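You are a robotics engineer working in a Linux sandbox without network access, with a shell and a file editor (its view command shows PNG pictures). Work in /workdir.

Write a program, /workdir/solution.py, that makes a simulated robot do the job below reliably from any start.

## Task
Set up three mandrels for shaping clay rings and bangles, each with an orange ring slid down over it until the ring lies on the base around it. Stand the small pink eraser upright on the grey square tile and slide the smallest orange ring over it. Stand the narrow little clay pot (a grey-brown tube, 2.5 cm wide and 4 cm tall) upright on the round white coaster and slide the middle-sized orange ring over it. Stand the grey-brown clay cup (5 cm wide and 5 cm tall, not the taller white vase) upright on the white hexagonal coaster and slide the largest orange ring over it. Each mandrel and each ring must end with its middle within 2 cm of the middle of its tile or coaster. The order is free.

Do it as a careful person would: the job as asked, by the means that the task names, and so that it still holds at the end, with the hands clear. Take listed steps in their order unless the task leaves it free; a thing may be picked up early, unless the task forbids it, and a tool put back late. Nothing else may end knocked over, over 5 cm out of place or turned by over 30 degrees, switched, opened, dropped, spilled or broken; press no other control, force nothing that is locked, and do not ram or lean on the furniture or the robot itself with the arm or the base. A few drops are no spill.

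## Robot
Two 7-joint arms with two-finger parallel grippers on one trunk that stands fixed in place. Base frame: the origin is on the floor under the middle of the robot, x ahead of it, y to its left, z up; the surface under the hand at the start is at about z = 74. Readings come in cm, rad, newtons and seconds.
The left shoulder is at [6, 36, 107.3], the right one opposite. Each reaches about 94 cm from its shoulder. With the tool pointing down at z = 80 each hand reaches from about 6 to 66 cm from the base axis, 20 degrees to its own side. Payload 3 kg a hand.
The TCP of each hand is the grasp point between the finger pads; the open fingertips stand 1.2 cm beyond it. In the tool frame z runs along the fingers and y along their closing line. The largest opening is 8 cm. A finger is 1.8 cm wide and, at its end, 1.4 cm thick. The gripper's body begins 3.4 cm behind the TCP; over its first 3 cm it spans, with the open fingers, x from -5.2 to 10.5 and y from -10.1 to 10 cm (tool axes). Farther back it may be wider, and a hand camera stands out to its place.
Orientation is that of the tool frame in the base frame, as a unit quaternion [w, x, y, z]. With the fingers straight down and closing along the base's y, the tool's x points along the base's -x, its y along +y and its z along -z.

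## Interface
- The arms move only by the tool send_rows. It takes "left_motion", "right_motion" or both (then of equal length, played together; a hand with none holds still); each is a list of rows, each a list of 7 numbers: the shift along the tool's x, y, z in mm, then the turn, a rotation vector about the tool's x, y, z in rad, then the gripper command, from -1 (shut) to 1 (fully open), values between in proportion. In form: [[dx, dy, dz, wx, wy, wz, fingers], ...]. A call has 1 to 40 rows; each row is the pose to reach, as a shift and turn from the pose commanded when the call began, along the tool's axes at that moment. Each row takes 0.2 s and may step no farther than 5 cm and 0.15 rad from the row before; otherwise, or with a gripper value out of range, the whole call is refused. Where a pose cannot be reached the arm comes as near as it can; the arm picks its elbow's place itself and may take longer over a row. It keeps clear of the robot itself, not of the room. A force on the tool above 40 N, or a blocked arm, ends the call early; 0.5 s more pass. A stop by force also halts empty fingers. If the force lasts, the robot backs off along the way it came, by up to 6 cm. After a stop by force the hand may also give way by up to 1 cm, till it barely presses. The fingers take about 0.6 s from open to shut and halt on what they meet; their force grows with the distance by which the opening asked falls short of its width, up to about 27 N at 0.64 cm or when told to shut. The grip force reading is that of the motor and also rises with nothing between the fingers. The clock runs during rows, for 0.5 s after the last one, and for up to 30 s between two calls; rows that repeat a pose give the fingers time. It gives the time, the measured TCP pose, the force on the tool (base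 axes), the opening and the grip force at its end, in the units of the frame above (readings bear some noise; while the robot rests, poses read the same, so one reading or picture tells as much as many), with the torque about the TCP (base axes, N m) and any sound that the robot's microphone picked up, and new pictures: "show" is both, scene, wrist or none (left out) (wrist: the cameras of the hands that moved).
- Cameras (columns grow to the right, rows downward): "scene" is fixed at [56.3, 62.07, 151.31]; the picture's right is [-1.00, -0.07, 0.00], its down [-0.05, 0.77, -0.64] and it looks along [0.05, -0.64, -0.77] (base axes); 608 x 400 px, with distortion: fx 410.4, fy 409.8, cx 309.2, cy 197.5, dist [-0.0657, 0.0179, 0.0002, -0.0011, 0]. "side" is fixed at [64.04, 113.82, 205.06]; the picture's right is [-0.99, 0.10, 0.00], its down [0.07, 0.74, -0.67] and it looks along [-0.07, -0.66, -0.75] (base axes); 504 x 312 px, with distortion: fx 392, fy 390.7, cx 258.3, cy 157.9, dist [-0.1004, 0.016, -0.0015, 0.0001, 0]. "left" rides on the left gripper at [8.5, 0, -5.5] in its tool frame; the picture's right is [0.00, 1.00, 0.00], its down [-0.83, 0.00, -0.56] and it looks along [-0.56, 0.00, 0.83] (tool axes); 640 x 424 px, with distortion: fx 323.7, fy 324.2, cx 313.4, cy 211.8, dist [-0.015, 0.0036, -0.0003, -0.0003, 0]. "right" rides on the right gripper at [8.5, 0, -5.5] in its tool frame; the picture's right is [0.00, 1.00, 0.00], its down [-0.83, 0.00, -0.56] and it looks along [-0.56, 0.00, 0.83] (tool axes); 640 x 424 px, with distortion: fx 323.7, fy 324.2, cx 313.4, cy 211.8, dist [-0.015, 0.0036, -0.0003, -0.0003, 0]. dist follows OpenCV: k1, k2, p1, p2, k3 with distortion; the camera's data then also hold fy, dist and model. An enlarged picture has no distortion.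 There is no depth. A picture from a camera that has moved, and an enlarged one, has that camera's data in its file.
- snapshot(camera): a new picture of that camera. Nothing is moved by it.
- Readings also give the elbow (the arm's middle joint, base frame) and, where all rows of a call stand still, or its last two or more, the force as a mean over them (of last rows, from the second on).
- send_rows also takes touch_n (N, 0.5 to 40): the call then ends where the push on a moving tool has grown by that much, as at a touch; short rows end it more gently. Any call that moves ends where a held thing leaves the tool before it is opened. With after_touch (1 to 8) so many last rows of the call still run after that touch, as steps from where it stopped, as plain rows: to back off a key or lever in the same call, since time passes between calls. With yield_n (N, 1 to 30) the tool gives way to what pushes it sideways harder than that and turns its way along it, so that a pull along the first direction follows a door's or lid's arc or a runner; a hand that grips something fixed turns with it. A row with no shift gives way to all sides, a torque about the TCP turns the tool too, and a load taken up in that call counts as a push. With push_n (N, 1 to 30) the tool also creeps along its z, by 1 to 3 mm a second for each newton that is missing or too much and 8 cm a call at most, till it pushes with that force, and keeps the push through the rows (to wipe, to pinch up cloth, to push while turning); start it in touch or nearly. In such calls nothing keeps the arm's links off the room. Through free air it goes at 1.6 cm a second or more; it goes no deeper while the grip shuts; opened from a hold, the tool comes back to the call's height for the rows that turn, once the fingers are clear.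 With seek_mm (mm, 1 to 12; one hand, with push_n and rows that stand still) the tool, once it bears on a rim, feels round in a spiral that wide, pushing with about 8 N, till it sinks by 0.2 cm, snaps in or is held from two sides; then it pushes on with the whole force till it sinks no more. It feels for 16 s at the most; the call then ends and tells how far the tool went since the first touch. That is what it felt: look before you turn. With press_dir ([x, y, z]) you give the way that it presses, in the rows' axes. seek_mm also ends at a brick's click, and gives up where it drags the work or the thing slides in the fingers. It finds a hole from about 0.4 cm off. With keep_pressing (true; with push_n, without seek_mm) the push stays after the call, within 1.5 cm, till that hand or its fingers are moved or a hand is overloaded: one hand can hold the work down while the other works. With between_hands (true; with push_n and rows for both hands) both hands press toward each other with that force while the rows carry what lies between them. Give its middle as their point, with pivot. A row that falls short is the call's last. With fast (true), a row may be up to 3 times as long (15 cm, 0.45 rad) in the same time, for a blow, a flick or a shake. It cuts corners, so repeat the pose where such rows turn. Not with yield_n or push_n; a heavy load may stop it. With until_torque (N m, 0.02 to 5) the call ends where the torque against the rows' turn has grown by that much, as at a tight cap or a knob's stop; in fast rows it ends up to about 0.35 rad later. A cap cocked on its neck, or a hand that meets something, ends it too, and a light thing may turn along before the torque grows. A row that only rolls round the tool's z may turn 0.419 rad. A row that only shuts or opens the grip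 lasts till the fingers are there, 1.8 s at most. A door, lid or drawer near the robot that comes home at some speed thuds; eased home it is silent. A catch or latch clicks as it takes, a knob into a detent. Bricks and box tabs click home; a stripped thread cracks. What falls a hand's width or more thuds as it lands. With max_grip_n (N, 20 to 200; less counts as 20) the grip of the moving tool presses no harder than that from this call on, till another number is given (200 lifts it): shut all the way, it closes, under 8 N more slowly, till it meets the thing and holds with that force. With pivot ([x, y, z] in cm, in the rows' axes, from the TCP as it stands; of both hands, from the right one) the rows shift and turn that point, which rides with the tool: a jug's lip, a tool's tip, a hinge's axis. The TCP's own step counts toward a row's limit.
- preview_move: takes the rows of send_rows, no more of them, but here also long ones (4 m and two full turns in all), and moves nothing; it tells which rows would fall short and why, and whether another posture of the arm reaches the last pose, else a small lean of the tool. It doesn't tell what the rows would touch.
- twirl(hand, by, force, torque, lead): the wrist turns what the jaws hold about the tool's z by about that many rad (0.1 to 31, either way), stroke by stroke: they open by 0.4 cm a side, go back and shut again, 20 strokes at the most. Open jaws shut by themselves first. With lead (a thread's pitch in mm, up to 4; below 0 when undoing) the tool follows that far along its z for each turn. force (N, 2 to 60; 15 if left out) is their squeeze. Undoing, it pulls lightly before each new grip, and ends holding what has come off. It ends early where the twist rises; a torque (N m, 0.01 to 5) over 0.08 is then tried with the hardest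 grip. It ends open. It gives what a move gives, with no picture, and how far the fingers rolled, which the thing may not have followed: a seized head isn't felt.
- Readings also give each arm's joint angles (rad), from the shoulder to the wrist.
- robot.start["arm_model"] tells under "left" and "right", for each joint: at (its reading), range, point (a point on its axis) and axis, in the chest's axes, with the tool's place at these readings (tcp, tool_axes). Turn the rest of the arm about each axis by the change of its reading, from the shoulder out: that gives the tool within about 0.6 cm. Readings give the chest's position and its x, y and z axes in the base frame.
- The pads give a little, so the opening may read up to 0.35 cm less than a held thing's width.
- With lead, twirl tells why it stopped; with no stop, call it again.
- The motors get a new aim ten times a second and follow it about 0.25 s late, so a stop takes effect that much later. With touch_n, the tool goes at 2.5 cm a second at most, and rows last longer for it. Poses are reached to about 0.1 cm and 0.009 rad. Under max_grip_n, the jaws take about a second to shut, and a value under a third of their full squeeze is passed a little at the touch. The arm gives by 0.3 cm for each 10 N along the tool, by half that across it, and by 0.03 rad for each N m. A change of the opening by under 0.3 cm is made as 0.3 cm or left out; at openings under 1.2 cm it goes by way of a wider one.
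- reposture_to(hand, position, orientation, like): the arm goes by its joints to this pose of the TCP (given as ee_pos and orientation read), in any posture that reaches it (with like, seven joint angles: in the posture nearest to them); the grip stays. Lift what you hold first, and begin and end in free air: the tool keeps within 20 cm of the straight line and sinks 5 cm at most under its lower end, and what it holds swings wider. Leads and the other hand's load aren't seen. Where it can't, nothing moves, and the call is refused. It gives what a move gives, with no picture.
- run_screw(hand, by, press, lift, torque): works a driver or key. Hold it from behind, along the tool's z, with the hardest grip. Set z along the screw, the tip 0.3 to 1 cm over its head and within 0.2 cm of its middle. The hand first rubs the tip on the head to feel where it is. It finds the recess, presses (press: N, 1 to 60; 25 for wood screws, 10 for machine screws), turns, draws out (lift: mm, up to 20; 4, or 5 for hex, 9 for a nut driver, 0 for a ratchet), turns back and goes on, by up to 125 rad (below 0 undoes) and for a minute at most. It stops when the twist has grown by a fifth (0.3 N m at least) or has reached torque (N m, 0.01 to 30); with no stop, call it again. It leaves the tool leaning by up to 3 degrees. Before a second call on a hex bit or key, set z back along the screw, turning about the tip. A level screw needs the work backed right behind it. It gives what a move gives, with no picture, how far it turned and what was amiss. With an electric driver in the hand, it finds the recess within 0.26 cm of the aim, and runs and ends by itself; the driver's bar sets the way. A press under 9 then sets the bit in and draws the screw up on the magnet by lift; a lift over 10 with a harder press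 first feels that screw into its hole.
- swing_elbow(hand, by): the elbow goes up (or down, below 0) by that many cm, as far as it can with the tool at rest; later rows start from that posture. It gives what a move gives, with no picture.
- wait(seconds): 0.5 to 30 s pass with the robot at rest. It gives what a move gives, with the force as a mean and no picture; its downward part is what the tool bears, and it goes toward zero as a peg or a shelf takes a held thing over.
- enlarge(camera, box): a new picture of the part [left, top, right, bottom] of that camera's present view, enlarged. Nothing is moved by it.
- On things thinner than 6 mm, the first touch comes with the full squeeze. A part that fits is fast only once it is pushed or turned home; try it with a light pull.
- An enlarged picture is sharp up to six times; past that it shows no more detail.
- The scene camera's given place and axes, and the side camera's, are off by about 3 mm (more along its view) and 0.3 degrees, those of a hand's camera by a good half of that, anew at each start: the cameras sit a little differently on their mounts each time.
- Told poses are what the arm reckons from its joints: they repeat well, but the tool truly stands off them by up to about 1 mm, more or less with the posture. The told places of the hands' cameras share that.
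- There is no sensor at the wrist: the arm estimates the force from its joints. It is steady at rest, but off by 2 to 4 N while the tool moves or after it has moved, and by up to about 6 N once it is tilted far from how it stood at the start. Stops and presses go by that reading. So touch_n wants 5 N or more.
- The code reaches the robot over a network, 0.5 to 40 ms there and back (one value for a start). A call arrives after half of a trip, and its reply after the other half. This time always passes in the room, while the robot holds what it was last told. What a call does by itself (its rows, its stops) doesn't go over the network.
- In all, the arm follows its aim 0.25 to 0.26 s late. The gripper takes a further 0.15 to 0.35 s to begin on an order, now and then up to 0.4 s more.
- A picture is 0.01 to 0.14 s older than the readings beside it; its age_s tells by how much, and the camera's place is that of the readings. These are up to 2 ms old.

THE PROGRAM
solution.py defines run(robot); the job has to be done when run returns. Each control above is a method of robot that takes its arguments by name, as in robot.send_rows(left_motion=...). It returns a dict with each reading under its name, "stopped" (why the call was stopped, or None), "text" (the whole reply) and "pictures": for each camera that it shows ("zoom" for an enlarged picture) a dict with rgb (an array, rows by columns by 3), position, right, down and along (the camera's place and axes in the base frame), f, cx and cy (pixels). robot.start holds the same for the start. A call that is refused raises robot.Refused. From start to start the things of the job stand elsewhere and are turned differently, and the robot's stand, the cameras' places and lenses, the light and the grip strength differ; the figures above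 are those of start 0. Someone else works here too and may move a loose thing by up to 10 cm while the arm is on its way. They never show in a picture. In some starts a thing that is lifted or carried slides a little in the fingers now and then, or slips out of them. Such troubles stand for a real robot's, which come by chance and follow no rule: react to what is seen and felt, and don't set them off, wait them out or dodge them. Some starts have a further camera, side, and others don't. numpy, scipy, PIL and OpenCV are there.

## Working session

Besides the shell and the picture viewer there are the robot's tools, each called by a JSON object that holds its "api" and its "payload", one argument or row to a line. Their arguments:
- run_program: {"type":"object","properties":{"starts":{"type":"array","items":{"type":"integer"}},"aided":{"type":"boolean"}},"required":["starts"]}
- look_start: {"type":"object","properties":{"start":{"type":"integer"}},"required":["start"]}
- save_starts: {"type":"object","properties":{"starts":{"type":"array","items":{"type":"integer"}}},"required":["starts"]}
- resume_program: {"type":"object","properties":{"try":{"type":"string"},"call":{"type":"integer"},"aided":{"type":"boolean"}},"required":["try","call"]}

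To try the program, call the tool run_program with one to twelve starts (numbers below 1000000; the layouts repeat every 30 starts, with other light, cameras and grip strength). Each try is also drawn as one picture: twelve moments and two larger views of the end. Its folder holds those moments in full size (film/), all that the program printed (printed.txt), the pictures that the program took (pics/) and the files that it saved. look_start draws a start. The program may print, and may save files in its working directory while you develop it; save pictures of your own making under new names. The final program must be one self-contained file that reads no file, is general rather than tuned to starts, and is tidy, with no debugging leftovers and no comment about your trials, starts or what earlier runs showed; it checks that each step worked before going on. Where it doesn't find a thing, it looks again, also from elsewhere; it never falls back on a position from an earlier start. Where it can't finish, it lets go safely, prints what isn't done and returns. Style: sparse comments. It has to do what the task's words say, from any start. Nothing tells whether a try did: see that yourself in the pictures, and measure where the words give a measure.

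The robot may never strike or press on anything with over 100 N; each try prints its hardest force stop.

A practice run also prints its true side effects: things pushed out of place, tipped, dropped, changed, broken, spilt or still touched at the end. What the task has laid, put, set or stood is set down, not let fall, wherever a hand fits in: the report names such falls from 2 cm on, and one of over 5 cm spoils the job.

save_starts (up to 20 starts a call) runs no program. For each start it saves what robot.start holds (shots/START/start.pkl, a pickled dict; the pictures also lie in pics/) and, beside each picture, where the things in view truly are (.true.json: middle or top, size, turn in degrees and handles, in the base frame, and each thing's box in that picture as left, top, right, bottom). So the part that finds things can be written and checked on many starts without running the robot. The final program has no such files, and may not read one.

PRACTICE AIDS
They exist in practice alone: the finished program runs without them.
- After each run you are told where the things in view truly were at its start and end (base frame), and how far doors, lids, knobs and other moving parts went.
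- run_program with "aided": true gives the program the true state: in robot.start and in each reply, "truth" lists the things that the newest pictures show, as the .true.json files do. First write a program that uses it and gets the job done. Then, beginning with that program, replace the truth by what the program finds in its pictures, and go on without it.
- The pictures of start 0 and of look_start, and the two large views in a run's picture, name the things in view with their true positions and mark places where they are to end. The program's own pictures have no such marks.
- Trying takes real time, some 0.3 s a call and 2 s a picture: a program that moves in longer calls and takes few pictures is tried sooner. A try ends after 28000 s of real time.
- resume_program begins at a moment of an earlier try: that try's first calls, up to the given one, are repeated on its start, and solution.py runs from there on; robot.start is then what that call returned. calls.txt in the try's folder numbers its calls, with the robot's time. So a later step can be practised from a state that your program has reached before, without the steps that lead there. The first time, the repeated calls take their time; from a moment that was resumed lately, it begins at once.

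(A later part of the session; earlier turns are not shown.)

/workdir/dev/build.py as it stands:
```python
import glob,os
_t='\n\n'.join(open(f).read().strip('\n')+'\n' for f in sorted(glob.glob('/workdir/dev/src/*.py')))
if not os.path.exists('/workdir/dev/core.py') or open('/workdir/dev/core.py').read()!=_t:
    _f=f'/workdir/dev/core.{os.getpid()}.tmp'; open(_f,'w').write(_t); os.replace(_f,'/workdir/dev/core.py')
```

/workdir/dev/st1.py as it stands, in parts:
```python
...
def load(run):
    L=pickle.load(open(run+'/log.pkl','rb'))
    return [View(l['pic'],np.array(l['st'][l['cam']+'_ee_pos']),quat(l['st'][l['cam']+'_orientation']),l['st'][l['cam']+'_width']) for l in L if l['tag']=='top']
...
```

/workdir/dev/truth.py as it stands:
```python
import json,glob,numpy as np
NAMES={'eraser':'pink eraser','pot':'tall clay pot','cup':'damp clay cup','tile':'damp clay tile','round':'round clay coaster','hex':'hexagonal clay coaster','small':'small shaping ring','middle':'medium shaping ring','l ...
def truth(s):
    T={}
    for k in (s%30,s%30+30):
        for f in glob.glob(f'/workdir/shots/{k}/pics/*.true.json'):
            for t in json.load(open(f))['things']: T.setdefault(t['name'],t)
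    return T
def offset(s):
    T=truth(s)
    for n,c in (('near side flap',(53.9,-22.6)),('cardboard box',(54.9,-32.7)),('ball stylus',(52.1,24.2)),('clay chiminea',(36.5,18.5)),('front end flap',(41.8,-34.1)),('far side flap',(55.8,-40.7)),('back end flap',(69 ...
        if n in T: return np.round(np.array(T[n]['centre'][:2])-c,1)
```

```bash
cd /workdir; cat dev/src/f_job.py; cat dev/harness.py; cat solution.py
```

```text
class Job:
    MAX_TURNS, MAX_SURVEYS = 45, 5
    EASY, TOO_RISKY = 14.0, 120.0

    def __init__(self, robot):
        self.body = Body(robot)
        self.things, self.fixtures, self.failed = {}, [], []
        self.planner, self.surveys, self.looks_left = None, 0, 2
        self.hand, self.load, self.route, self.exit = HANDS[0], None, None, None
        self.spot, self.attempts, self.planned, self.checked = None, 0, 0.0, set()
        self.edge = far_edge([self.body.view(self.body.shoot(hand, robot.start['pictures'][hand])) for hand in HANDS])

    # Moving

    @staticmethod
    def rest(hand):
        return np.array([48, 62 * SIDE[hand], TABLE + 34, 0.0, 0.0])

    def glide(self, hand, goal):
        path = self.planner.way(hand, goal, max(self.body.width(hand), self.body.asked[hand]), self.load)
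        if not self.body.move({hand: path}, 2.2 if self.load else 3.5, free=True):
            raise Trouble('the hand was stopped on its way', self.body.pose(hand))

    def park(self, hands):
        for hand in hands:
            if np.linalg.norm(self.body.pose(hand) - self.rest(hand)) > 5:
                self.glide(hand, self.rest(hand))

    def travel(self, hand, goal):
        self.park(other for other in HANDS if other != hand)
        self.hand = hand
        self.glide(hand, goal)

    def creep(self, poses):
        return self.body.move({self.hand: poses}, 1.0, touch_n=9)

    def descend(self, route, last):
        """Goes down the route as far as this pose of it."""
        self.exit = route.poses
        if not self.creep(route.poses[last:3][::-1]):
            raise Trouble('the hand met something on its way down', route.poses[0])

    def back_out(self):
        """Leaves a grasp or a set-down the way the hand came in."""
        poses, self.exit = self.exit, None
        if poses is not None:
            here = self.body.pose(self.hand)
            passed = np.linalg.norm(poses[:, :3] - here[:3], axis=1).argmin()
            ahead = poses[passed + (poses[passed, 2] < here[2] + 0.1):]
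            if len(ahead) and not self.body.move({self.hand: ahead}, 1.5):
                raise Trouble('the hand was stopped on its way up', here)

    # Looking

    def sweep(self):
        """Three rows of pictures from high over the bench, the last with the hands turned round."""
        rows = ((29, 0, 34, ((33, -9), (20, -21), (6, -33))), (18, 0, 26, ((9, -28), (23, -15), (36, -3))),
                (14, 180, 34, ((31, -8), (17, -19), (4, -31))))
        shots, shift = [], -4 * (self.surveys % 2)
        self.body.asked = dict.fromkeys(HANDS, 8.0)
        for back, turn, tilt, stops in rows:
            if turn:
                self.body.move({hand: [[self.edge - 18, y, TABLE + 30, -SIDE[hand] * yaw, 0] for yaw in (0, turn)]
                                for hand, y in zip(HANDS, (30, -15))}, 4.5, free=True)
            for stop in stops:
                self.body.move({hand: [[self.edge - back, y + shift, TABLE + 30, -SIDE[hand] * turn, tilt]]
                                for hand, y in zip(HANDS, stop)}, 4.5, free=True)
                shots += [self.body.shoot(hand) for hand in HANDS]
        self.body.move({hand: [[48, 30 * SIDE[hand], TABLE + 32, -SIDE[hand] * turn / 2, 0], self.rest(hand)] for hand in HANDS}, 4.5, free=True)
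        return shots

    def survey(self):
        """Maps the whole bench and finds the things on it."""
        if self.planner:
            self.park(HANDS)
        shots = self.sweep()
        for hand in HANDS:
            self.body.calibrate([shot for shot in shots if shot.hand == hand])
        views = [self.body.view(shot) for shot in shots]
        stereo = Stereo(views)
        points = stereo.points(self.edge - BENCH_DEPTH)
        carton = find_carton(points)
        self.fixtures = [carton] if carton else []
        for carton, view in itertools.product(self.fixtures, views):
            carton.hide_in(view)
        self.review(KINDS, Chart(views, (self.edge - 23, 0), (24, 60)))
        self.planner = Planner(Room(self.edge, stereo, points, carton, self.things.values()), self.body, self.things, self.failed)
        self.surveys += 1

    def others(self, name):
        return [thing for thing in self.things.values() if thing.name != name] + self.fixtures

    def missing(self):
        return [name for name in KINDS if name not in self.things and not (self.load and self.load.name == name)]

    def review(self, names, chart):
        for name in KINDS:
            if name in names:
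                known, others = self.things.pop(name, None), self.others(name)
                covered = known and name in BASES and any(self.on_base(thing, known) for thing in self.things.values())
                if thing := find(name, chart, others, known) or covered and known:
                    self.things[name] = thing

    def look(self):
        """A picture from the working hand, in which its load is measured anew."""
        view, tool = self.body.view(self.body.shoot(self.hand)), self.body.tool(self.hand)
        if self.load:
            if not self.holds():
                raise Trouble(f'the {self.load.kind.label} is not in the fingers')
            self.load = measure_load(self.load, view, self.others(None), *tool)
            view.screens = [self.load.carried(*tool)]
        return view

    def look_down(self, spot, offsets):
        views = []
        for offset in offsets:
            hand, pose = self.planner.outlook([self.hand] if self.load or views else HANDS, spot, offset, self.load)
            if not self.load:
                self.body.asked[hand] = 8.0
            self.travel(hand, pose)
            views.append(self.look())
        return Chart(views, spot, 15)

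    def look_round(self, spot):
        """Finds the things near a spot again, and those that are missing, from three places."""
        near = [name for name, thing in self.things.items() if np.linalg.norm(thing.centre[:2] - spot[:2]) < 6]
        self.review(near + self.missing(), self.look_down(spot, ((3, 0), (-3, 5), (-3, -5))))
        self.looks_left = 2

    def sight(self, name, views):
        """Confirms in a first view that a thing is in its place, or refines that with a second; returns the correction."""
        known, others = self.things[name], self.others(name)
        if len(views) > 1:
            seen = rested(fit(known, views, others, [0.2, 0.2, 0.1, 0], UP, (0.3, 0.3, 1, 0)), others)
        else:
            seen = find(name, Chart(views, known.centre, 9), others, known)
        if seen is None or seen.apart(known) > 1.5 or seen.axis @ known.axis < 0.95:
            raise Trouble(f'the {known.kind.label} is not where it was', known.centre)
        self.things[name] = seen
        return seen.centre - known.centre

    # Handling

    def holds(self):
        return self.body.width(self.hand) > self.load.kind.radius

    def pick(self, name, route):
        hand, self.route = route.hand, route
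        self.body.asked[hand] = opening(self.things[name])
        self.travel(hand, route.poses[3])
        route = route.moved(self.sight(name, [self.look()]))
        self.descend(route, 0)
        self.body.grip(hand, 0.0)
        thing = self.things[name]
        if abs(self.body.width(hand) - 2 * thing.kind.radius) > 0.6:
            self.body.grip(hand, opening(thing))
            raise Trouble(f'the fingers missed the {thing.kind.label}', thing.centre)
        self.load, self.attempts = self.things.pop(name).relative(*self.body.tool(hand)), 0
        self.checked.clear()
        self.look()
        self.exit = route.poses[:3]
        self.back_out()

    def aim(self, route, goal, views):
        """The route again after a new look at the load and at what it goes on, and the fall left at its end."""
        lean = upright_tilt(self.load.axis)
        views.append(self.look())
        if goal.base:
            self.sight(goal.mandrel or goal.base, views)
        if abs(upright_tilt(self.load.axis) - lean) > 10:
            raise Trouble(f'the {self.load.kind.label} has turned in the fingers')
        lows, fall = self.planner.low_poses(self.load, goal, [route.poses[0, 3]], route.poses[0, 4])
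        return route.moved((lows[0] - route.poses[0])[:3]), fall

    def put(self, goal, route):
        hand, name, views = self.hand, self.load.name, []
        self.route, self.attempts = route, self.attempts + 1
        self.travel(hand, route.poses[3])
        route, _ = self.aim(route, goal, views)
        self.descend(route, 1)
        route, fall = self.aim(route, goal, views)
        self.exit = route.poses
        self.body.move({hand: route.poses[1:2]})
        self.creep([shifted(route.poses[0], (0 if fall else -0.4) * UP)])
        self.look()
        there, floor = self.load.carried(*self.body.tool(hand)), goal.point(self.things)[2]
        if there.foot > floor + fall + 0.6:
            raise Trouble(f'the {there.kind.label} did not go all the way down', there.centre)
        self.body.grip(hand, opening(there))
        self.things[name], self.load = standing(name, there.centre, floor), None
        self.back_out()
        self.sight(name, [self.look()])

    # Deciding

    @staticmethod
    def on_base(thing, base):
        return bool(thing and base) and thing.upright and thing.apart(base) < 1.85 and thing.foot > TABLE + 0.3

    def complete(self, *names):
        base, mandrel, ring = map(self.things.get, names)
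        return self.on_base(mandrel, base) and self.on_base(ring, base) and ring.apart(mandrel) < ring.kind.bore

    def open_steps(self):
        missing = self.missing()
        for base, mandrel, ring in SETS:
            if base in missing or mandrel in missing or self.complete(base, mandrel, ring):
                continue
            stood = self.on_base(self.things[mandrel], self.things[base])
            strays = [name for name, thing in self.things.items() if name not in (*BASES, mandrel, stood and ring)
                      and thing.apart(self.things[base]) < thing.kind.radius + KINDS[ring].radius]
            if strays:
                yield strays[0], self.planner.free_spot(strays[0])
            elif not stood:
                yield mandrel, self.planner.mandrel_goal(base, mandrel, ring)
            elif ring not in missing:
                yield ring, Goal(base, mandrel)

    def choose(self):
        """The first open step that is easy, else the least hard one; by way of a free spot if that is safer."""
        options = []
        for name, goal in self.open_steps():
            thing = self.things[name]
            grasp, cost = self.planner.transfer(thing, goal)
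            spot = cost > self.EASY and goal.base and self.planner.free_spot(name)
            if spot and np.linalg.norm(spot.spot - thing.centre[:2]) > 3:
                first, first_cost = self.planner.transfer(thing, spot)
                total = first_cost + self.planner.transfer(standing(name, spot.spot), goal)[1] + 4
                if total < cost:
                    grasp, goal, cost = first, spot, total
            if cost < self.TOO_RISKY:
                options.append((cost, name, grasp, goal))
            if cost <= self.EASY:
                break
        return min(options, key=lambda option: option[0], default=None)

    def deliver(self, goal):
        """Sets the load down at its goal, or on a free spot if that cannot be done from this grasp."""
        route = goal and self.planner.best_set_down(self.hand, self.load, goal)
        if not route or route.cost > self.planned + 20:
            goal = self.planner.free_spot(self.load.name)
            route = self.planner.best_set_down(self.hand, self.load, goal)
        self.put(goal, route)

    def inspect(self, names):
        """Looks down on a finished set once more."""
        spot = self.things[names[0]].centre
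        self.review(names, self.look_down(spot, [(0, 0)]))
        if not self.complete(*names):
            raise Trouble(f'the {KINDS[names[0]].label} needs a closer look', spot)
        self.checked.add(names)

    def turn(self):
        """Does the next thing that is called for; False when nothing is."""
        self.route = None
        if self.load and not self.holds():
            self.spot, self.load = self.body.pose(self.hand), None
        self.back_out()
        if self.spot is not None:
            spot, self.spot = self.spot, None
            self.look_round(spot)
        elif self.load:
            self.deliver(dict(self.open_steps()).get(self.load.name) if self.attempts < 3 else None)
        elif self.missing() and self.looks_left and self.surveys < self.MAX_SURVEYS:
            self.looks_left -= 1
            self.survey()
        elif step := self.choose():
            self.planned, name, grasp, goal = step
            self.pick(name, grasp)
            self.deliver(goal)
        elif unchecked := [names for names in SETS if self.complete(*names) and names not in self.checked]:
            self.inspect(unchecked[0])
        else:
            return False
        return True

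    def do(self):
        for _ in range(self.MAX_TURNS):
            try:
                if not self.turn():
                    break
            except Trouble as trouble:
                print(f'Trying again: {trouble}.')
                self.spot = trouble.spot
                if self.route:
                    self.failed.append((self.route.hand, self.route.poses[0]))
        self.leave()

    def leave(self):
        try:
            self.back_out()
            if self.load and self.holds():
                self.deliver(None)
            self.park(HANDS)
        except Trouble as trouble:
            print(f'The hands may not be clear: {trouble}.')
        for base, mandrel, ring in SETS:
            if not self.complete(base, mandrel, ring):
                print(f'Not done: the {KINDS[mandrel].label} on the {KINDS[base].label} with the {KINDS[ring].label} round it.')


def run(robot):
    Job(robot).do()
import sys,os,re,pickle,time,traceback,importlib.util,numpy as np
sys.path.insert(0,'/workdir/dev')
from truth import NAMES,offset
class Rec:
    def __init__(s,robot):
        s.r=robot; s.start=robot.start; s.Refused=robot.Refused; s.st={k:v for k,v in robot.start.items() if k!='pictures'}; s.log=[]; s.T={}; s.n=0; s.f=open('log.txt','w'); s.tag='start'; s.job=None; s.flaps={}; s.moves=[]
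        s.see(robot.start)
        for c,p in robot.start['pictures'].items():
            if c in('left','right'): s.log.append(dict(tag='start',cam=c,pic=p,st=dict(s.st),truth=dict(s.T)))
    def say(s,*a): print(f"[{s.n} {s.st['t']:.0f}s]",*a,file=s.f,flush=True)
    def see(s,rep):
        inv={v:k for k,v in NAMES.items()}; s.fresh=set()
        for t in rep.get('truth') or []:
            if 'flap' in t['name']:
                a=t['now']
                old=s.flaps.get(t['name'])
                if old is not None and old!=a: s.say('FLAP',t['name'],old,a,s.tag,*[(h,s.st[h+'_ee_pos'],s.st[h+'_joint angles']) for h in('left','right') if abs(s.st[h+'_ee_pos'][1])<55])
                s.flaps[t['name']]=a
            if t['name'] in inv:
                n=inv[t['name']]; o=s.T.get(n); s.fresh.add(n)
                held=s.job and s.job.load and s.job.load.name==n
                if o and not held and np.linalg.norm(np.subtract(o['centre'],t['centre']))>.25 and not o.get('held'): s.say('TRUTH MOVED',n,o['centre'],'->',t['centre'],'tilt',t['tilt'],'yaw',o['yaw'],t['yaw'])
                s.T[n]=dict(t,held=bool(held))
    def __getattr__(s,name):
        f=getattr(s.r,name)
        def call(**kw):
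            rep=f(**kw); s.n+=1
            s.st.update({k:v for k,v in rep.items() if k not in('pictures','truth','arm_model')})
            s.moves.append((s.n,name,s.tag,{k:v for k,v in s.st.items() if k.startswith(('left_','right_'))},kw))
            if name=='send_rows' and kw.get('show'): s.see(rep)
            if name=='snapshot':
                s.see(rep); c=kw['camera']; j=s.job
                s.log.append(dict(tag=s.tag,n=s.n,cam=c,pic=rep['pictures'][c],st={k:v for k,v in s.st.items() if k not in('arm_model','text','truth')},truth=dict(s.T),fresh=set(s.fresh),
                    mount=j and j.body.mount[c].copy(),wood=j and j.body.wood[c],load=j and j.load and vars(j.load).copy(),things=j and {k:vars(v).copy() for k,v in j.things.items()}))
            extra=[l for l in rep.get('text','').split('\n') if ': [' not in l and not re.match(r'(t|left_\w+|right_\w+|truth|pictures?|stops so far):',l)] if name!='snapshot' else []
            if extra and not(s.tag=='put' and 'touch_n' in kw and len(kw[s.job.hand+'_motion'])<11 and 'changed by as' in extra[0]): s.say(name,s.tag,{k:v for k,v in kw.items() if 'motion' not in k},' | '.join(extra)[:260])
            return rep
        return call
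def fmt(x):
    if isinstance(x,np.ndarray): return str(np.round(x,2).tolist())
    if isinstance(x,float): return f'{x:.2f}'
    if isinstance(x,(tuple,list)): return '('+', '.join(fmt(y) for y in x[:5])+')'
    n=type(x).__name__
    if n=='Thing': return f'{x.name}@{fmt(x.centre)}'+('' if x.axis[2]>.9999 else f' ax{fmt(x.axis)}')
    if n=='Route': return f'{x.hand} {fmt(x.poses[0])} aside {np.linalg.norm(x.poses[2,:2]-x.poses[0,:2]):.0f} cost {x.cost:.1f}'
    if n=='Goal': return f'goal({x.base},{x.mandrel},{fmt(x.spot)})'
    if n=='View': return 'view'
    return str(x)
def trace(rec,owner,name,tag=False,show=True):
    if not hasattr(owner,name): return
    f=getattr(owner,name)
    def g(*a,**k):
        old=rec.tag; args=[x for x in a if type(x).__name__ not in('Job','Planner','Body')]
        if tag: rec.tag=name; rec.say('>',name,*map(fmt,args))
        try: r=f(*a,**k)
        finally: rec.tag=old
        if show and not tag: rec.say('  ',name,*map(fmt,args[:1]),'->',fmt(r))
        return r
    setattr(owner,name,g)
def go(robot,patch=None):
    spec=importlib.util.spec_from_file_location('core','/workdir/dev/core.py'); core=importlib.util.module_from_spec(spec); sys.modules['core']=core; spec.loader.exec_module(core)
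    rec=Rec(robot); rec.seed=int(re.findall(r'start(\d+)',os.getcwd())[0])
    init=core.Job.__init__
    def init2(self,r): init(self,r); rec.job=self
    core.Job.__init__=init2
    core.print=lambda *a:(rec.say('PRINT',*a),print(*a))
    def err(th,fresh=True):
        t=rec.T.get(th.name)
        if not t: return ''
        return f" ERR {fmt(th.centre-t['centre'])} tilt {np.degrees(np.arccos(min(th.axis[2],1))):.0f}/{t['tilt']}"+('' if th.name in rec.fresh else ' stale')
    find=core.find
    def find2(name,chart,others,known=None):
        r=find(name,chart,others,known); rec.say('   find',name,len(chart.views),fmt(r),(f'like {core.likeness(r,chart.views,others):.2f}'+err(r)) if r else ('MISS '+(f'like {core.likeness(known,chart.views,others):.2f}'+err(known) if known else '')))
        return r
    core.find=find2
    sight=core.Job.sight
    def sight2(self,name,views):
        r=sight(self,name,views)
        if len(views)>1: rec.say('   refine',name,'like 1',err(self.things[name]))
        return r
    core.Job.sight=sight2
    look=core.Job.look
    def look2(self):
        v=look(self)
        if self.load: rec.say('   load',fmt(self.load.centre),f'up {core.upright_tilt(self.load.axis):.0f} w {self.body.width(self.hand)} like {core.likeness(v.screens[0],[v],self.others(None)):.2f}',err(v.screens[0]))
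        return v
    core.Job.look=look2
    if patch: patch(core,rec)
    for n in('survey','pick','put','look_round','inspect','leave'): trace(rec,core.Job,n,True)
    trace(rec,core.Planner,'outlook'); trace(rec,core.Body,'untwist')
    try: core.run(rec); rec.say('END')
    except Exception as e: rec.say('CRASH',traceback.format_exc()); print('CRASH',repr(e))
    finally: pickle.dump(rec.log,open('log.pkl','wb')); pickle.dump(rec.moves,open('moves.pkl','wb'))
import sys; sys.path.insert(0,'/workdir/dev')
import harness
def run(robot): harness.go(robot)
```

```bash
cd /workdir; ls runs/019 runs/019/*312* | head -40; cat dev/lg.py; cat dev/sim.py; cat dev/simall.sh
```

```text
import sys,re,os
for f in sys.argv[1:]:
    print('==',f)
    for l in open(f+'/log.txt'):
        l=l.rstrip(); m=re.search(r'ERR \[(.*?)\] tilt (\d+)/([\d.]+)',l); k=re.search(r'like (-?[\d.]+)',l)
        if m and 'MISS' not in l:
            e=[float(x) for x in m[1].split(',')]
            if (max(map(abs,e))<.4 or 'stale' in l) and abs(float(m[2])-float(m[3]))<8 and float(k[1])>.6: continue
        if 'outlook' in l or 'untwist' in l or 'inspect' in l and 'FLAP' not in l: continue
        c=re.search(r'> (pick|put).*cost ([\d.]+)',l)
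        if c and float(c[2])<5 and not os.environ.get('V'): continue
        print(re.sub(r'\s+',' ',l).replace(', ',',')[:190])
from t_plan import *
import core
def fol(arm,q,P,R):
    q=q[None].copy(); place,axes,piv,hin=arm.forward(q); out=[]
    for p,r in zip(P,R):
      for _ in range(2):
        tw=np.cross(axes,r[None],axis=1).sum(2)/2; err=np.hstack([(p-place)/30,tw])
        M=np.concatenate([np.cross(hin,place[:,None]-piv)/30,hin],2)
        q=q+(M@np.linalg.solve(np.swapaxes(M,1,2)@M+1e-3*np.eye(6),err[...,None]))[...,0]
        place,axes,piv,hin=arm.forward(q)
      out.append(q[0])
    return np.array(out)
class Robot:
    Refused=ValueError
    def __init__(s,seed):
        s.start=pickle.load(open(f'shots/{seed%30}/start.pkl','rb')); st=s.start
        s.arms={h:Arm(st['arm_model'][h],np.array(st['chest position']),np.array(st['chest axes'])) for h in HANDS}
        s.q={h:np.array(st[h+'_joint angles']) for h in HANDS}; s.w=dict.fromkeys(HANDS,8.); s.t=0; s.rec=[]; s.job=None; s.nrep=0; s.dev=0
    def read(s):
        r={'stopped':None}
        for h in HANDS:
            p,a,_,_=s.arms[h].forward(s.q[h][None]); r[h+'_ee_pos']=p[0]; r[h+'_orientation']=np.roll(Rotation.from_matrix(a[0]).as_quat(),1); r[h+'_joint angles']=s.q[h]; r[h+'_width']=s.w[h]
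        return r
    def send_rows(s,**kw):
        for h in HANDS:
            if h+'_motion' in kw:
                rows=np.array(kw[h+'_motion']); d=np.diff(np.vstack([np.zeros(7),rows]),axis=0); assert np.linalg.norm(d[:,:3],axis=1).max()<=50 and len(rows)<=40
                p,a,_,_=s.arms[h].forward(s.q[h][None]); Q=fol(s.arms[h],s.q[h],p+rows[:,:3]@a[0].T/10,a[0]@turning(rows[:,3:6])); s.q[h]=Q[-1]; L=s.arms[h].limits
                sl=np.minimum(Q-L[:,0],L[:,1]-Q); s.rec.append((h,sl.min(),sl.min(0).argmin(),abs(Q[:,2]).max(),Q))
                s.w[h]=(rows[-1,6]+1)*4
                if s.w[h]==0: s.w[h]=2*KINDS[s.job.name].radius
        s.t+=len(rows)*.2+.5; return s.read()
    def reposture_to(s,hand,position,orientation,like):
        s.t+=1.1; q=s.q[hand]; A=s.arms[hand]
        if abs(q[1])>.1:
            n=fol(A,np.array(like),[np.array(position)]*2,[quat(orientation)]*2)[-1]; s.q[hand]=n; s.nrep+=1
            s.dev=max(s.dev,np.linalg.norm(A.forward((q+n)[None]/2)[0][0]-position))
        return s.read()
class Sim(Job):
    def survey(s):
        s.body.state.update(s.body.robot.read()); s.sweep(); s.things.update(true_things(s.seed)); s.planner=Planner(moved_room(s.seed),s.body,s.things,s.failed); s.surveys+=1
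    def look(s): return None
    def sight(s,n,v): return np.zeros(3)
    def review(s,n,c): pass
    def look_down(s,spot,offs):
        for o in offs: s.travel(*s.planner.outlook(HANDS,spot,o,None))
    def pick(s,n,r):
        s.name=n; P=s.planner; P.clear_of(n); s.txt=f'{n:7}{r.hand:6}pick {r.cost:5.1f} yaw {r.poses[0,3]:4.0f} t {r.poses[0,4]:3.0f} {gaps(P,r,s.things[n].relative(r.poses[0,:3],tool_axes(r.poses[0])))}'; s.c=r.cost; s.k=len(s.body.robot.rec); Job.pick(s,n,r); s.order.append(n[:3]+r.hand[0].upper())
    def put(s,goal,r):
        P=s.planner; P.clear_of(s.load.name,goal.base,goal.mandrel); g=gaps(P,r,s.load); Job.put(s,goal,r); R=s.body.robot.rec[s.k:]; w=min(R,key=lambda x:x[1]); q3=max(x[3] for x in R)
        if s.c+r.cost>float(os.environ.get('C',11)) or w[1]<.12 or q3>1.3 or VERB: print(f'{s.seed:2}',s.txt,f'| put {r.cost:5.1f} yaw {r.poses[0,3]:4.0f} t {r.poses[0,4]:3.0f}',g,goal.base,goal.spot,f'slack {w[1]:.2f} j{w[2]+1} q3 {q3:.1f}')
VERB=os.environ.get('V')
Body.shoot=lambda s,h,p=None:Shot(h,p,*s.tool(h),s.width(h))
def sim(seed):
    R=Robot(seed); J=Sim(R); R.job=J; J.seed=seed; J.order=[]; J.edge=70+offset(seed)[0]; t=time.time(); J.do()
    w=min(R.rec,key=lambda x:x[1]); print(seed,*J.order,f'sim {R.t:.0f}s cpu {time.time()-t:.0f}s rep {R.nrep} dev {R.dev:.1f} slack {w[1]:.2f} j{w[2]+1} q3 {max(x[3] for x in R.rec):.1f}',flush=True); return J
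if __name__=='__main__':
    for s in sys.argv[1:]: sim(int(s))
cd /workdir; python3 dev/build.py; (python3 dev/sim.py $(seq ${1:-0} 2 ${2:-29}) > /tmp/a.txt 2>&1 & python3 dev/sim.py $(seq $((${1:-0}+1)) 2 ${2:-29}) > /tmp/b.txt 2>&1; wait); cat /tmp/a.txt /tmp/b.txt | cut -c1-170ls: cannot access 'runs/019': No such file or directory
ls: cannot access 'runs/019/*312*': No such file or directory
```

```bash
cd /workdir; d=$(ls -d runs/019/*312*/ | head -1); grep -v "find \|load \|untwist\|reposture" $d/log.txt | cut -c1-330 | head -90
```

```text
ls: cannot access 'runs/019/*312*/': No such file or directory
grep: /log.txt: No such file or directory
```

```bash
cd /workdir; ls runs | tail -30; d=$(ls -d runs/019*312* | head -1); echo $d; ls $d; grep -v "find \|load \|untwist\|reposture" $d/log.txt | cut -c1-330 | head -70
```

```text
010_start77
010_start85
011_start67
011_start68
011_start71
011_start85
012_start36
012_start6
012_start66
013_start68
013_start8
014_start31
014_start34
014_start35
014_start40
015_start1
016_start1
017_start308
017_start311
017_start317
017_start325
018_start317
019_start305
019_start307
019_start312
019_start313
019_start315
019_start322
019_start324
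019_start329
runs/019_start312
calls.txt
film
film.png
log.pkl
log.txt
moves.pkl
pics
printed.txt
solution.py
[0 0s] > survey
[38 34s] > pick pot right [32.29, 8.98, 77.2, 140.0, -9.0] aside 0 cost 1.1
[48 79s] > put goal(round,None,[0.0, 0.0]) right [48.02, 0.47, 77.93, 80.0, -8.89] aside 0 cost 0.3
[53 86s]    refine round like 1  ERR [0.05, 0.1, 0.05] tilt 0/0
[59 91s] > pick middle left [61.03, 17.79, 75.85, 40.0, -9.0] aside 0 cost 4.9
[74 124s] > put goal(round,pot,[0.0, 0.0]) left [47.88, 0.63, 76.59, -40.0, -8.88] aside 0 cost 0.1
[81 134s]    refine pot like 1  ERR [-0.07, -0.05, -0.03] tilt 0/0
[87 141s] > pick cup left [25.96, -10.81, 77.99, -100.0, -34.0] aside 0 cost 2.9
[96 166s] > put goal(hex,None,[0.0, 0.4]) left [45.19, -16.06, 78.7, -80.0, -39.12] aside 3 cost 4.4
[103 176s]    refine hex like 1  ERR [-0.05, 0.0, 0.05] tilt 0/0
[109 182s] > pick large left [60.45, 25.85, 76.04, -50.0, -34.0] aside 0 cost 3.6
[117 203s] > put goal(hex,cup,[0.0, 0.0]) left [45.33, -16.24, 77.48, -80.0, -37.98] aside 3 cost 6.9
[128 219s]    refine cup like 1  ERR [0.01, -0.13, 0.0] tilt 0/0
[134 227s] > pick eraser left [30.84, -29.18, 75.88, 20.0, -17.0] aside 3 cost 31.7
[143 251s] send_rows pick {} left hand out of reach, approached as far as the arm can: row 6 (row 6: the arm would meet the other arm; short by 1.2 cm and 0.017 rad)
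[143 251s] PRINT Trying again: an arm fell short.
[143 251s] > pick eraser left [30.79, -29.27, 75.84, -140.0, 34.0] aside 5 cost 32.1
[149 267s] send_rows pick {} left hand out of reach, approached as far as the arm can: row 1 (row 1: the arm would meet the other arm; short by 0.3 cm and 0.122 rad)
[149 267s] PRINT Trying again: an arm fell short.
[149 267s] > pick eraser left [30.89, -29.17, 75.9, 30.0, -9.0] aside 3 cost 44.7
[158 288s] send_rows pick {} left hand out of reach, approached as far as the arm can: row 7 (row 7: the arm would meet the other arm; short by 3.3 cm and 0.0 rad)
[158 288s] PRINT Trying again: an arm fell short.
[158 288s] > pick eraser left [30.83, -29.23, 75.87, -140.0, 24.0] aside 5 cost 46.3
[168 313s] send_rows pick {} left hand out of reach, approached as far as the arm can: row 5 (row 5: the arm would meet the other arm; short by 1.7 cm and 0.122 rad)
[168 313s] PRINT Trying again: an arm fell short.
[168 313s] > pick eraser left [30.85, -29.09, 75.88, -30.0, -17.0] aside 3 cost 55.9
[179 335s] > put goal(None,None,[36.6, -5.5]) left [36.69, -5.41, 75.86, -110.0, -18.27] aside 0 cost 1.1
[196 355s] > pick eraser left [36.69, -5.47, 75.84, -110.0, -34.0] aside 0 cost 2.6
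[211 384s] > put goal(tile,None,[0.0, 1.1]) left [58.43, -16.41, 76.42, -90.0, -35.25] aside 3 cost 8.6
[224 402s]    refine tile like 1  ERR [-0.11, 0.08, 0.05] tilt 0/0
[230 408s] > pick small left [61.01, 9.9, 75.85, -20.0, 0.0] aside 0 cost 0.6
[238 424s] > put goal(None,None,[36.6, -5.5]) left [36.68, -5.52, 75.83, -30.0, 0.2] aside 0 cost 0.2
[251 439s] > pick small left [36.91, -5.56, 75.79, -110.0, -34.0] aside 0 cost 2.9
[261 456s] > put goal(tile,eraser,[0.0, 0.0]) left [58.48, -16.38, 77.15, -80.0, -39.66] aside 3 cost 29.1
[264 460s] send_rows put {} left hand out of reach, approached as far as the arm can: row 1 (row 1: joint 6 at its end (1 is at the shoulder); short by 1.9 cm and 0.105 rad)
[264 460s] PRINT Trying again: an arm fell short.
[264 460s] > put goal(tile,eraser,[0.0, 0.0]) left [58.48, -16.38, 77.15, -80.0, -39.66] aside 3 cost 44.1
[270 470s] send_rows put {} left hand out of reach, approached as far as the arm can: row 3 (row 3: joint 5, 6 at its end (1 is at the shoulder); short by 0.8 cm and 0.0 rad) | the left forearm leant on something, up to 69 N | stopped in row 4 (left hand): the force on the tool passed it
[270 470s] PRINT Trying again: the hand was stopped on its way.
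[270 470s] > look_round [56.27, -13.42, 82.96, -80.53, -39.84]
[270 470s]    outlook (left) -> (left, [53.27, -13.42, 90.0, -90.0, 22.0])
[271 471s] send_rows look_round {} left hand out of reach, approached as far as the arm can: row 3 (row 3: joint 5, 6 at its end (1 is at the shoulder); short by 2.3 cm and 0.017 rad) | the left forearm leant on something, up to 41 N | hardest press of base, trunk or arm so far: 33 N | stopped 
[271 471s] PRINT Trying again: the hand was stopped on its way.
[271 471s] > look_round [55.92, -13.53, 86.48, -80.68, -40.08]
[271 471s]    outlook (left) -> (left, [52.92, -13.53, 90.0, -90.0, 22.0])
[272 473s] send_rows look_round {} the left forearm leant on something, up to 5 N | hardest press of base, trunk or arm so far: 33 N
[274 476s] send_rows look_round {} hardest press of base, trunk or arm so far: 33 N
[276 479s] send_rows look_round {} hardest press of base, trunk or arm so far: 33 N
[278 483s] send_rows look_round {} hardest press of base, trunk or arm so far: 33 N
[280 486s] send_rows look_round {} hardest press of base, trunk or arm so far: 33 N
[281 487s] send_rows look_round {} left hand out of reach, approached as far as the arm can: row 2 (row 2: joint 5, 6, 7 at its end (1 is at the shoulder); short by 1.2 cm and 0.035 rad) | hardest press of base, trunk or arm so far: 33 N
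[281 487s] PRINT Trying again: an arm fell short.
[281 487s] > put goal(tile,eraser,[0.0, 0.0]) left [58.53, -16.37, 77.15, -90.0, -39.66] aside 3 cost 58.2
[282 489s] send_rows put {} hardest press of base, trunk or arm so far: 33 N
[283 491s] send_rows put {} left hand out of reach, approached as far as the arm can: row 6 (row 6: joint 5, 6 at its end (1 is at the shoulder); short by 1.2 cm and 0.017 rad) | hardest press of base, trunk or arm so far: 33 N
[283 491s] PRINT Trying again: an arm fell short.
[283 491s] > put goal(None,None,[36.6, -5.5]) left [36.61, -5.4, 76.25, -110.0, -31.66] aside 0 cost 1.8
[284 493s] send_rows put {} hardest press of base, trunk or arm so far: 33 N
[285 494s] send_rows put {} hardest press of base, trunk or arm so far: 33 N
[287 497s] send_rows put {'touch_n': 9} hardest press of base, trunk or arm so far: 33 N
[289 498s] send_rows put {} hardest press of base, trunk or arm so far: 33 N
[290 500s] send_rows put {'touch_n': 9} hardest press of base, trunk or arm so far: 33 N | stopped in row 3 (left hand): the force on the tool changed by as much as was asked; the commanded pose now lies on the row's line, as far along as the tool got
[292 501s] send_rows put {} hardest press of base, trunk or arm so far: 33 N
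[293 502s] send_rows put {} hardest press of base, trunk or arm so far: 33 N
[294 502s] > pick small right [36.57, -5.31, 75.79, 50.0, 34.0] aside 0 cost 2.5
[295 506s] send_rows pick {} left hand out of reach, approached as far as the arm can: row 4 (row 4: joint 5, 6 at its end (1 is at the shoulder); short by 3.6 cm and 0.017 rad) | hardest press of base, trunk or arm so far: 33 N
[295 506s] PRINT Trying again: an arm fell short.
[295 506s] > pick small right [36.63, -5.53, 75.79, -20.0, 34.0] aside 0 cost 2.8
[296 508s] send_rows pick {} left hand out of reach, approached as far as the arm can: row 1 (row 1: joint 5, 6 at its end (1 is at the shoulder); short by 2.5 cm and 0.017 rad) | hardest press of base, trunk or arm so far: 33 N
[296 508s] PRINT Trying again: an arm fell short.
```

View /workdir/runs/019_start312/film.png

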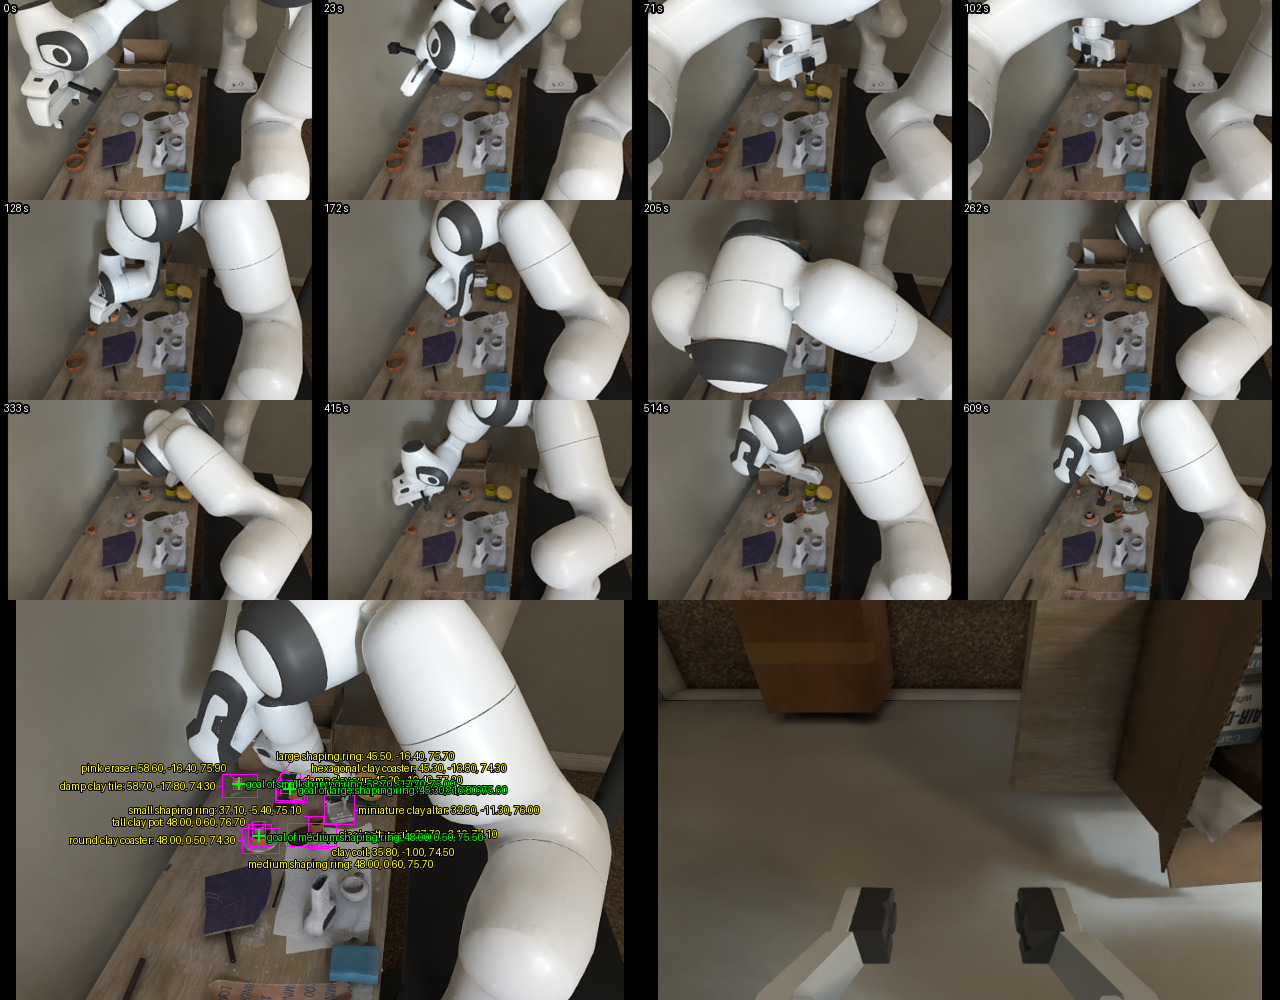

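```bash
cd /workdir; python3 - <<'E'
import pickle,numpy as np
np.set_printoptions(precision=2,suppress=True,linewidth=200)
M=pickle.load(open('runs/019_start312/moves.pkl','rb'))
for n,name,tag,st,kw in M:
    if 236<=n<=272 and name!='snapshot': print(n,name[:5],tag,np.array(st['left_ee_pos']),np.array(st['left_joint angles']),st['left_elbow'])
E
```

```text
236 send_ pick [60.99  9.92 75.9 ] [ 0.7   0.71 -0.25  1.94  0.34  0.52 -0.13] [27.7, 20.3, 126.0]
238 send_ pick [60.96  9.93 76.33] [ 0.71  0.7  -0.26  1.95  0.33  0.54 -0.12] [27.51, 20.31, 126.19]
239 send_ put [54.36  9.93 78.21] [ 0.77  0.54 -0.25  2.19  0.3   0.44 -0.12] [24.01, 21.31, 130.3]
240 send_ put [45.92  6.11 79.5 ] [ 0.95  0.41 -0.26  2.37  0.28  0.38 -0.02] [19.5, 21.0, 133.01]
241 send_ put [39.57 -2.01 78.4 ] [ 1.09  0.46 -0.21  2.34  0.26  0.37  0.15] [17.2, 18.0, 132.1]
242 send_ put [36.64 -5.48 80.32] [ 1.17  0.42 -0.21  2.32  0.23  0.42  0.24] [15.5, 18.09, 132.9]
244 send_ put [36.72 -5.5  76.86] [ 1.14  0.51 -0.17  2.3   0.26  0.35  0.23] [16.6, 16.11, 130.9]
246 send_ put [36.85 -5.67 76.86] [ 1.15  0.52 -0.18  2.29  0.25  0.36  0.24] [16.6, 16.02, 130.78]
247 send_ put [36.95 -5.75 75.99] [ 1.16  0.54 -0.18  2.28  0.29  0.34  0.2 ] [16.69, 15.39, 130.2]
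249 send_ put [36.93 -5.75 75.98] [ 1.16  0.54 -0.18  2.28  0.29  0.34  0.2 ] [16.69, 15.39, 130.2]
250 send_ put [36.78 -5.54 80.19] [ 1.19  0.43 -0.23  2.32  0.24  0.42  0.24] [15.31, 17.79, 132.78]
252 send_ pick [36.84 -5.62 82.87] [ 0.99  0.33 -0.03  2.47  0.19  0.13 -0.27] [16.09, 21.09, 134.49]
253 send_ pick [36.9  -5.56 82.75] [ 0.06  0.5   0.79  2.52  0.15 -0.06 -1.01] [25.8, 28.91, 132.18]
254 repos pick [36.93 -5.59 82.75] [-0.04  0.56  0.73  2.47 -0.75 -0.02 -0.27] [28.31, 31.29, 130.7]
255 send_ pick [36.87 -5.51 82.83] [-0.42  0.91  1.03  2.42 -0.84  0.19 -0.72] [34.02, 40.69, 123.4]
256 repos pick [36.86 -5.52 82.83] [-0.32  0.76  1.    2.47 -0.33  0.11 -1.09] [31.99, 37.19, 126.98]
258 send_ pick [36.9  -5.74 75.8 ] [-0.14  0.9   0.8   2.39 -0.38 -0.02 -1.13] [34.89, 34.2, 122.42]
259 send_ pick [36.89 -5.74 75.8 ] [-0.14  0.9   0.8   2.39 -0.38 -0.02 -1.13] [34.89, 34.2, 122.42]
261 send_ pick [36.83 -5.73 76.29] [-0.14  0.88  0.8   2.4  -0.37 -0.01 -1.12] [34.51, 33.9, 123.11]
262 send_ put [30.92 -1.36 79.47] [-0.05  0.72  0.78  2.75 -0.15 -0.55 -0.89] [31.61, 31.59, 127.1]
263 repos put [30.93 -1.38 79.48] [ 0.09  0.65  0.6   2.73 -0.37 -0.57 -0.65] [30.1, 29.2, 128.19]
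264 send_ put [30.63 -1.19 79.46] [-0.01  0.7   0.73  2.75 -0.18 -0.57 -0.83] [31.22, 30.68, 127.4]
265 send_ put [ 32.96 -10.52  78.89] [ 0.22  0.77  0.7   2.49 -0.05 -0.47 -0.8 ] [30.8, 25.0, 125.49]
266 repos put [ 32.97 -10.55  78.87] [ 0.53  0.68  0.3   2.44 -0.56 -0.52 -0.22] [27.2, 20.9, 127.0]
267 send_ put [ 42.3  -11.5   83.13] [ 0.15  0.71  0.56  2.26 -0.81 -0.25 -0.11] [31.01, 27.89, 126.6]
268 repos put [ 42.26 -11.5   83.16] [ 0.46  0.67  0.18  2.09 -1.37 -0.4   0.57] [28.7, 23.1, 127.0]
269 send_ put [ 52.97 -12.88  82.39] [ 0.55  0.94  0.01  1.45 -2.03 -0.56  1.36] [31.81, 20.11, 119.38]
270 send_ put [ 56.27 -13.42  82.96] [ 0.36  1.1   0.39  1.11 -2.75 -0.57  1.92] [34.5, 21.92, 114.9]
271 send_ look_round [ 55.92 -13.53  86.48] [ 0.33  1.02  0.45  1.16 -2.85 -0.57  2.01] [33.99, 22.51, 117.41]
272 send_ look_round [48.85 -4.84 81.14] [-0.05  0.9   0.63  1.81 -2.52 -0.24  1.44] [35.11, 32.71, 121.8]
```

```bash
cd /workdir; cat dev/t_plan.py; cat dev/t_self.py; cat dev/ed.py; ls dev/cache | head -50; cat dev/sim2.py
```

```text
from off import *
import copy
from harness import fmt
class FakeBody:
    def __init__(s,seed):
        st=pickle.load(open(f'shots/{seed%30}/start.pkl','rb'))
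        s.arms={h:Arm(st['arm_model'][h],np.array(st['chest position']),np.array(st['chest axes'])) for h in HANDS}
        s.q={h:np.array(st[h+'_joint angles']) for h in HANDS}; s.p={h:np.r_[st[h+'_ee_pos'],0,0] for h in HANDS}
    def pose(s,h): return s.p[h]
    def joints(s,h): return s.q[h]
def carton(s): return Carton(*(np.array([54.9,-32.7])+offset(s)),np.radians(6.1))
def room_of(s,T):
    L=pickle.load(open(f'runs/006_start{s}/log.pkl','rb'))
    V=[mkview(l) for l in L if l['tag']=='top']; E=70+offset(s)[0]; S=stereo_of(V,s)
    return Room(E,S,S.points(E-BENCH_DEPTH),carton(s),T.values())
R0=room_of(30,true_things(30))
def moved_room(s):
    d=offset(s)-offset(30); R=copy.copy(R0); R.edge=R0.edge+d[0]; R.corner=R0.corner+np.r_[d,0]; R.cells=R0.cells+np.r_[d,0]; return R
def gaps(P,route,load):
    S=np.concatenate([between(a,b,6) for a,b in zip(route.poses,route.poses[1:])])
    return [round(float((P.room.gap(to_base(S,x[:,:3]))-x[:,3]).min()),1) for x in(fingers(opening(load),load),HAND_SHAPE[route.hand])]
if __name__=='__main__':
  for s in map(int,sys.argv[1:]):
    T=true_things(s); J=Job.__new__(Job); J.things=T; P=J.planner=Planner(moved_room(s),FakeBody(s),T); t=time.time(); order=[]
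    for i in range(12):
        st=J.choose()
        if st is None: break
        c,n,g,goal=st; load=T[n].relative(g.poses[0,:3],tool_axes(g.poses[0])); d=P.best_set_down(g.hand,load,goal); a2=gaps(P,d,load); P.clear_of(n); a=gaps(P,g,load)
        k=lambda x:round(np.linalg.norm(x.poses[2,:2]-x.poses[0,:2])); order.append(n+g.hand[0].upper())
        if g.cost+d.cost>9 or not goal.base: print(f'{s:2} {n:7}{g.hand:6}tilt {g.poses[0,4]:4.0f} pick {g.cost:5.1f} yaw {g.poses[0,3]:5.0f} k{k(g)} {a} | put {d.cost:5.1f} yaw {d.poses[0,3]:5.0f} k{k(d)} {a2} {fmt(goal)}')
        p=goal.point(T); T[n]=standing(n,p,p[2])
    if len(order)!=6 or order[0][0]!='e' or time.time()-t>15: print(s,order,f'{time.time()-t:.0f}s')
from off import *
def skel(A,q):
    p,a,piv,h=A.forward(np.array([q])); piv=piv[0]; return np.vstack([piv[1]-[0,0,30],piv[1],piv[2],piv[3],piv[4],piv[6],p[0]-a[0][:,2]*8,p[0]])
for run in sys.argv[1:]:
    run='runs/'+run; M=pickle.load(open(run+'/moves.pkl','rb')); s=seed_of(run); S=pickle.load(open(f'shots/{s%30}/start.pkl','rb'))
    A={h:Arm(S['arm_model'][h],np.array(S['chest position']),np.array(S['chest axes'])) for h in HANDS}
    ns=[int(l[1:].split()[0]) for l in open(run+'/log.txt') if 'other arm' in l]
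    for m in M:
        if m[0] in ns:
            st=m[3]; L,R=(skel(A[h],st[h+'_joint angles']) for h in HANDS)
            l,r=(between(k[:-1],k[1:],10) for k in(L,R)); d=np.linalg.norm(l[:,:,None,None]-r,axis=-1); i=np.unravel_index(d.argmin(),d.shape)
            print(m[0],np.round(st['left_ee_pos']),np.round(st['left_joint angles'],1),'d',d.min().round(1),i,l[i[:2]].round(),r[i[2:]].round(),d.min((0,1,3)).round())
print(A['left'].pivots,R)
def sub(f,a,b,n=1):
    f={'a':'a_head','b':'b_view','bb':'bb_find','c':'c_room','d':'d_arm','e':'e_plan','f':'f_job'}[f]; f=f'/workdir/dev/src/{f}.py'
    s=open(f).read(); assert a in s,(f,a); open(f,'w').write(s.replace(a,b) if n==0 else s.replace(a,b,n))
30.pkl
37.pkl
38.pkl
39.pkl
42.pkl
43.pkl
55.pkl
59.pkl
base0.pkl
base1.pkl
c009_start1.pkl
c009_start12.pkl
c009_start29.pkl
c009_start4.pkl
c010_start102.pkl
c010_start112.pkl
c010_start133.pkl
c010_start67.pkl
c010_start68.pkl
c010_start71.pkl
c010_start77.pkl
c010_start85.pkl
c014_start31.pkl
c014_start34.pkl
c014_start35.pkl
c014_start40.pkl
cams.pkl
cand0.pkl
cand1.pkl
core_v1.py
crops.pkl
find0.pkl
find1.pkl
fing.pkl
loc0.pkl
loc1.pkl
r014_start31.pkl
r014_start34.pkl
r014_start35.pkl
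r014_start40.pkl
r017_start308.pkl
r017_start311.pkl
r017_start317.pkl
r017_start325.pkl
from sim import *
J=sim(int(sys.argv[1])); R=J.body.robot
for i,(h,sl,j,q3,Q) in enumerate(R.rec):
    if sl<.1 or q3>1.3:
        for q in Q[::4]:
            p,a,_,_=R.arms[h].forward(q[None]); print(i,h,p[0].round(),round(np.degrees(np.arctan2(-a[0,0,1],a[0,1,1]))),round(upright_tilt(a[0,2])),q)
        if i>28+int(sys.argv[2]): break
```

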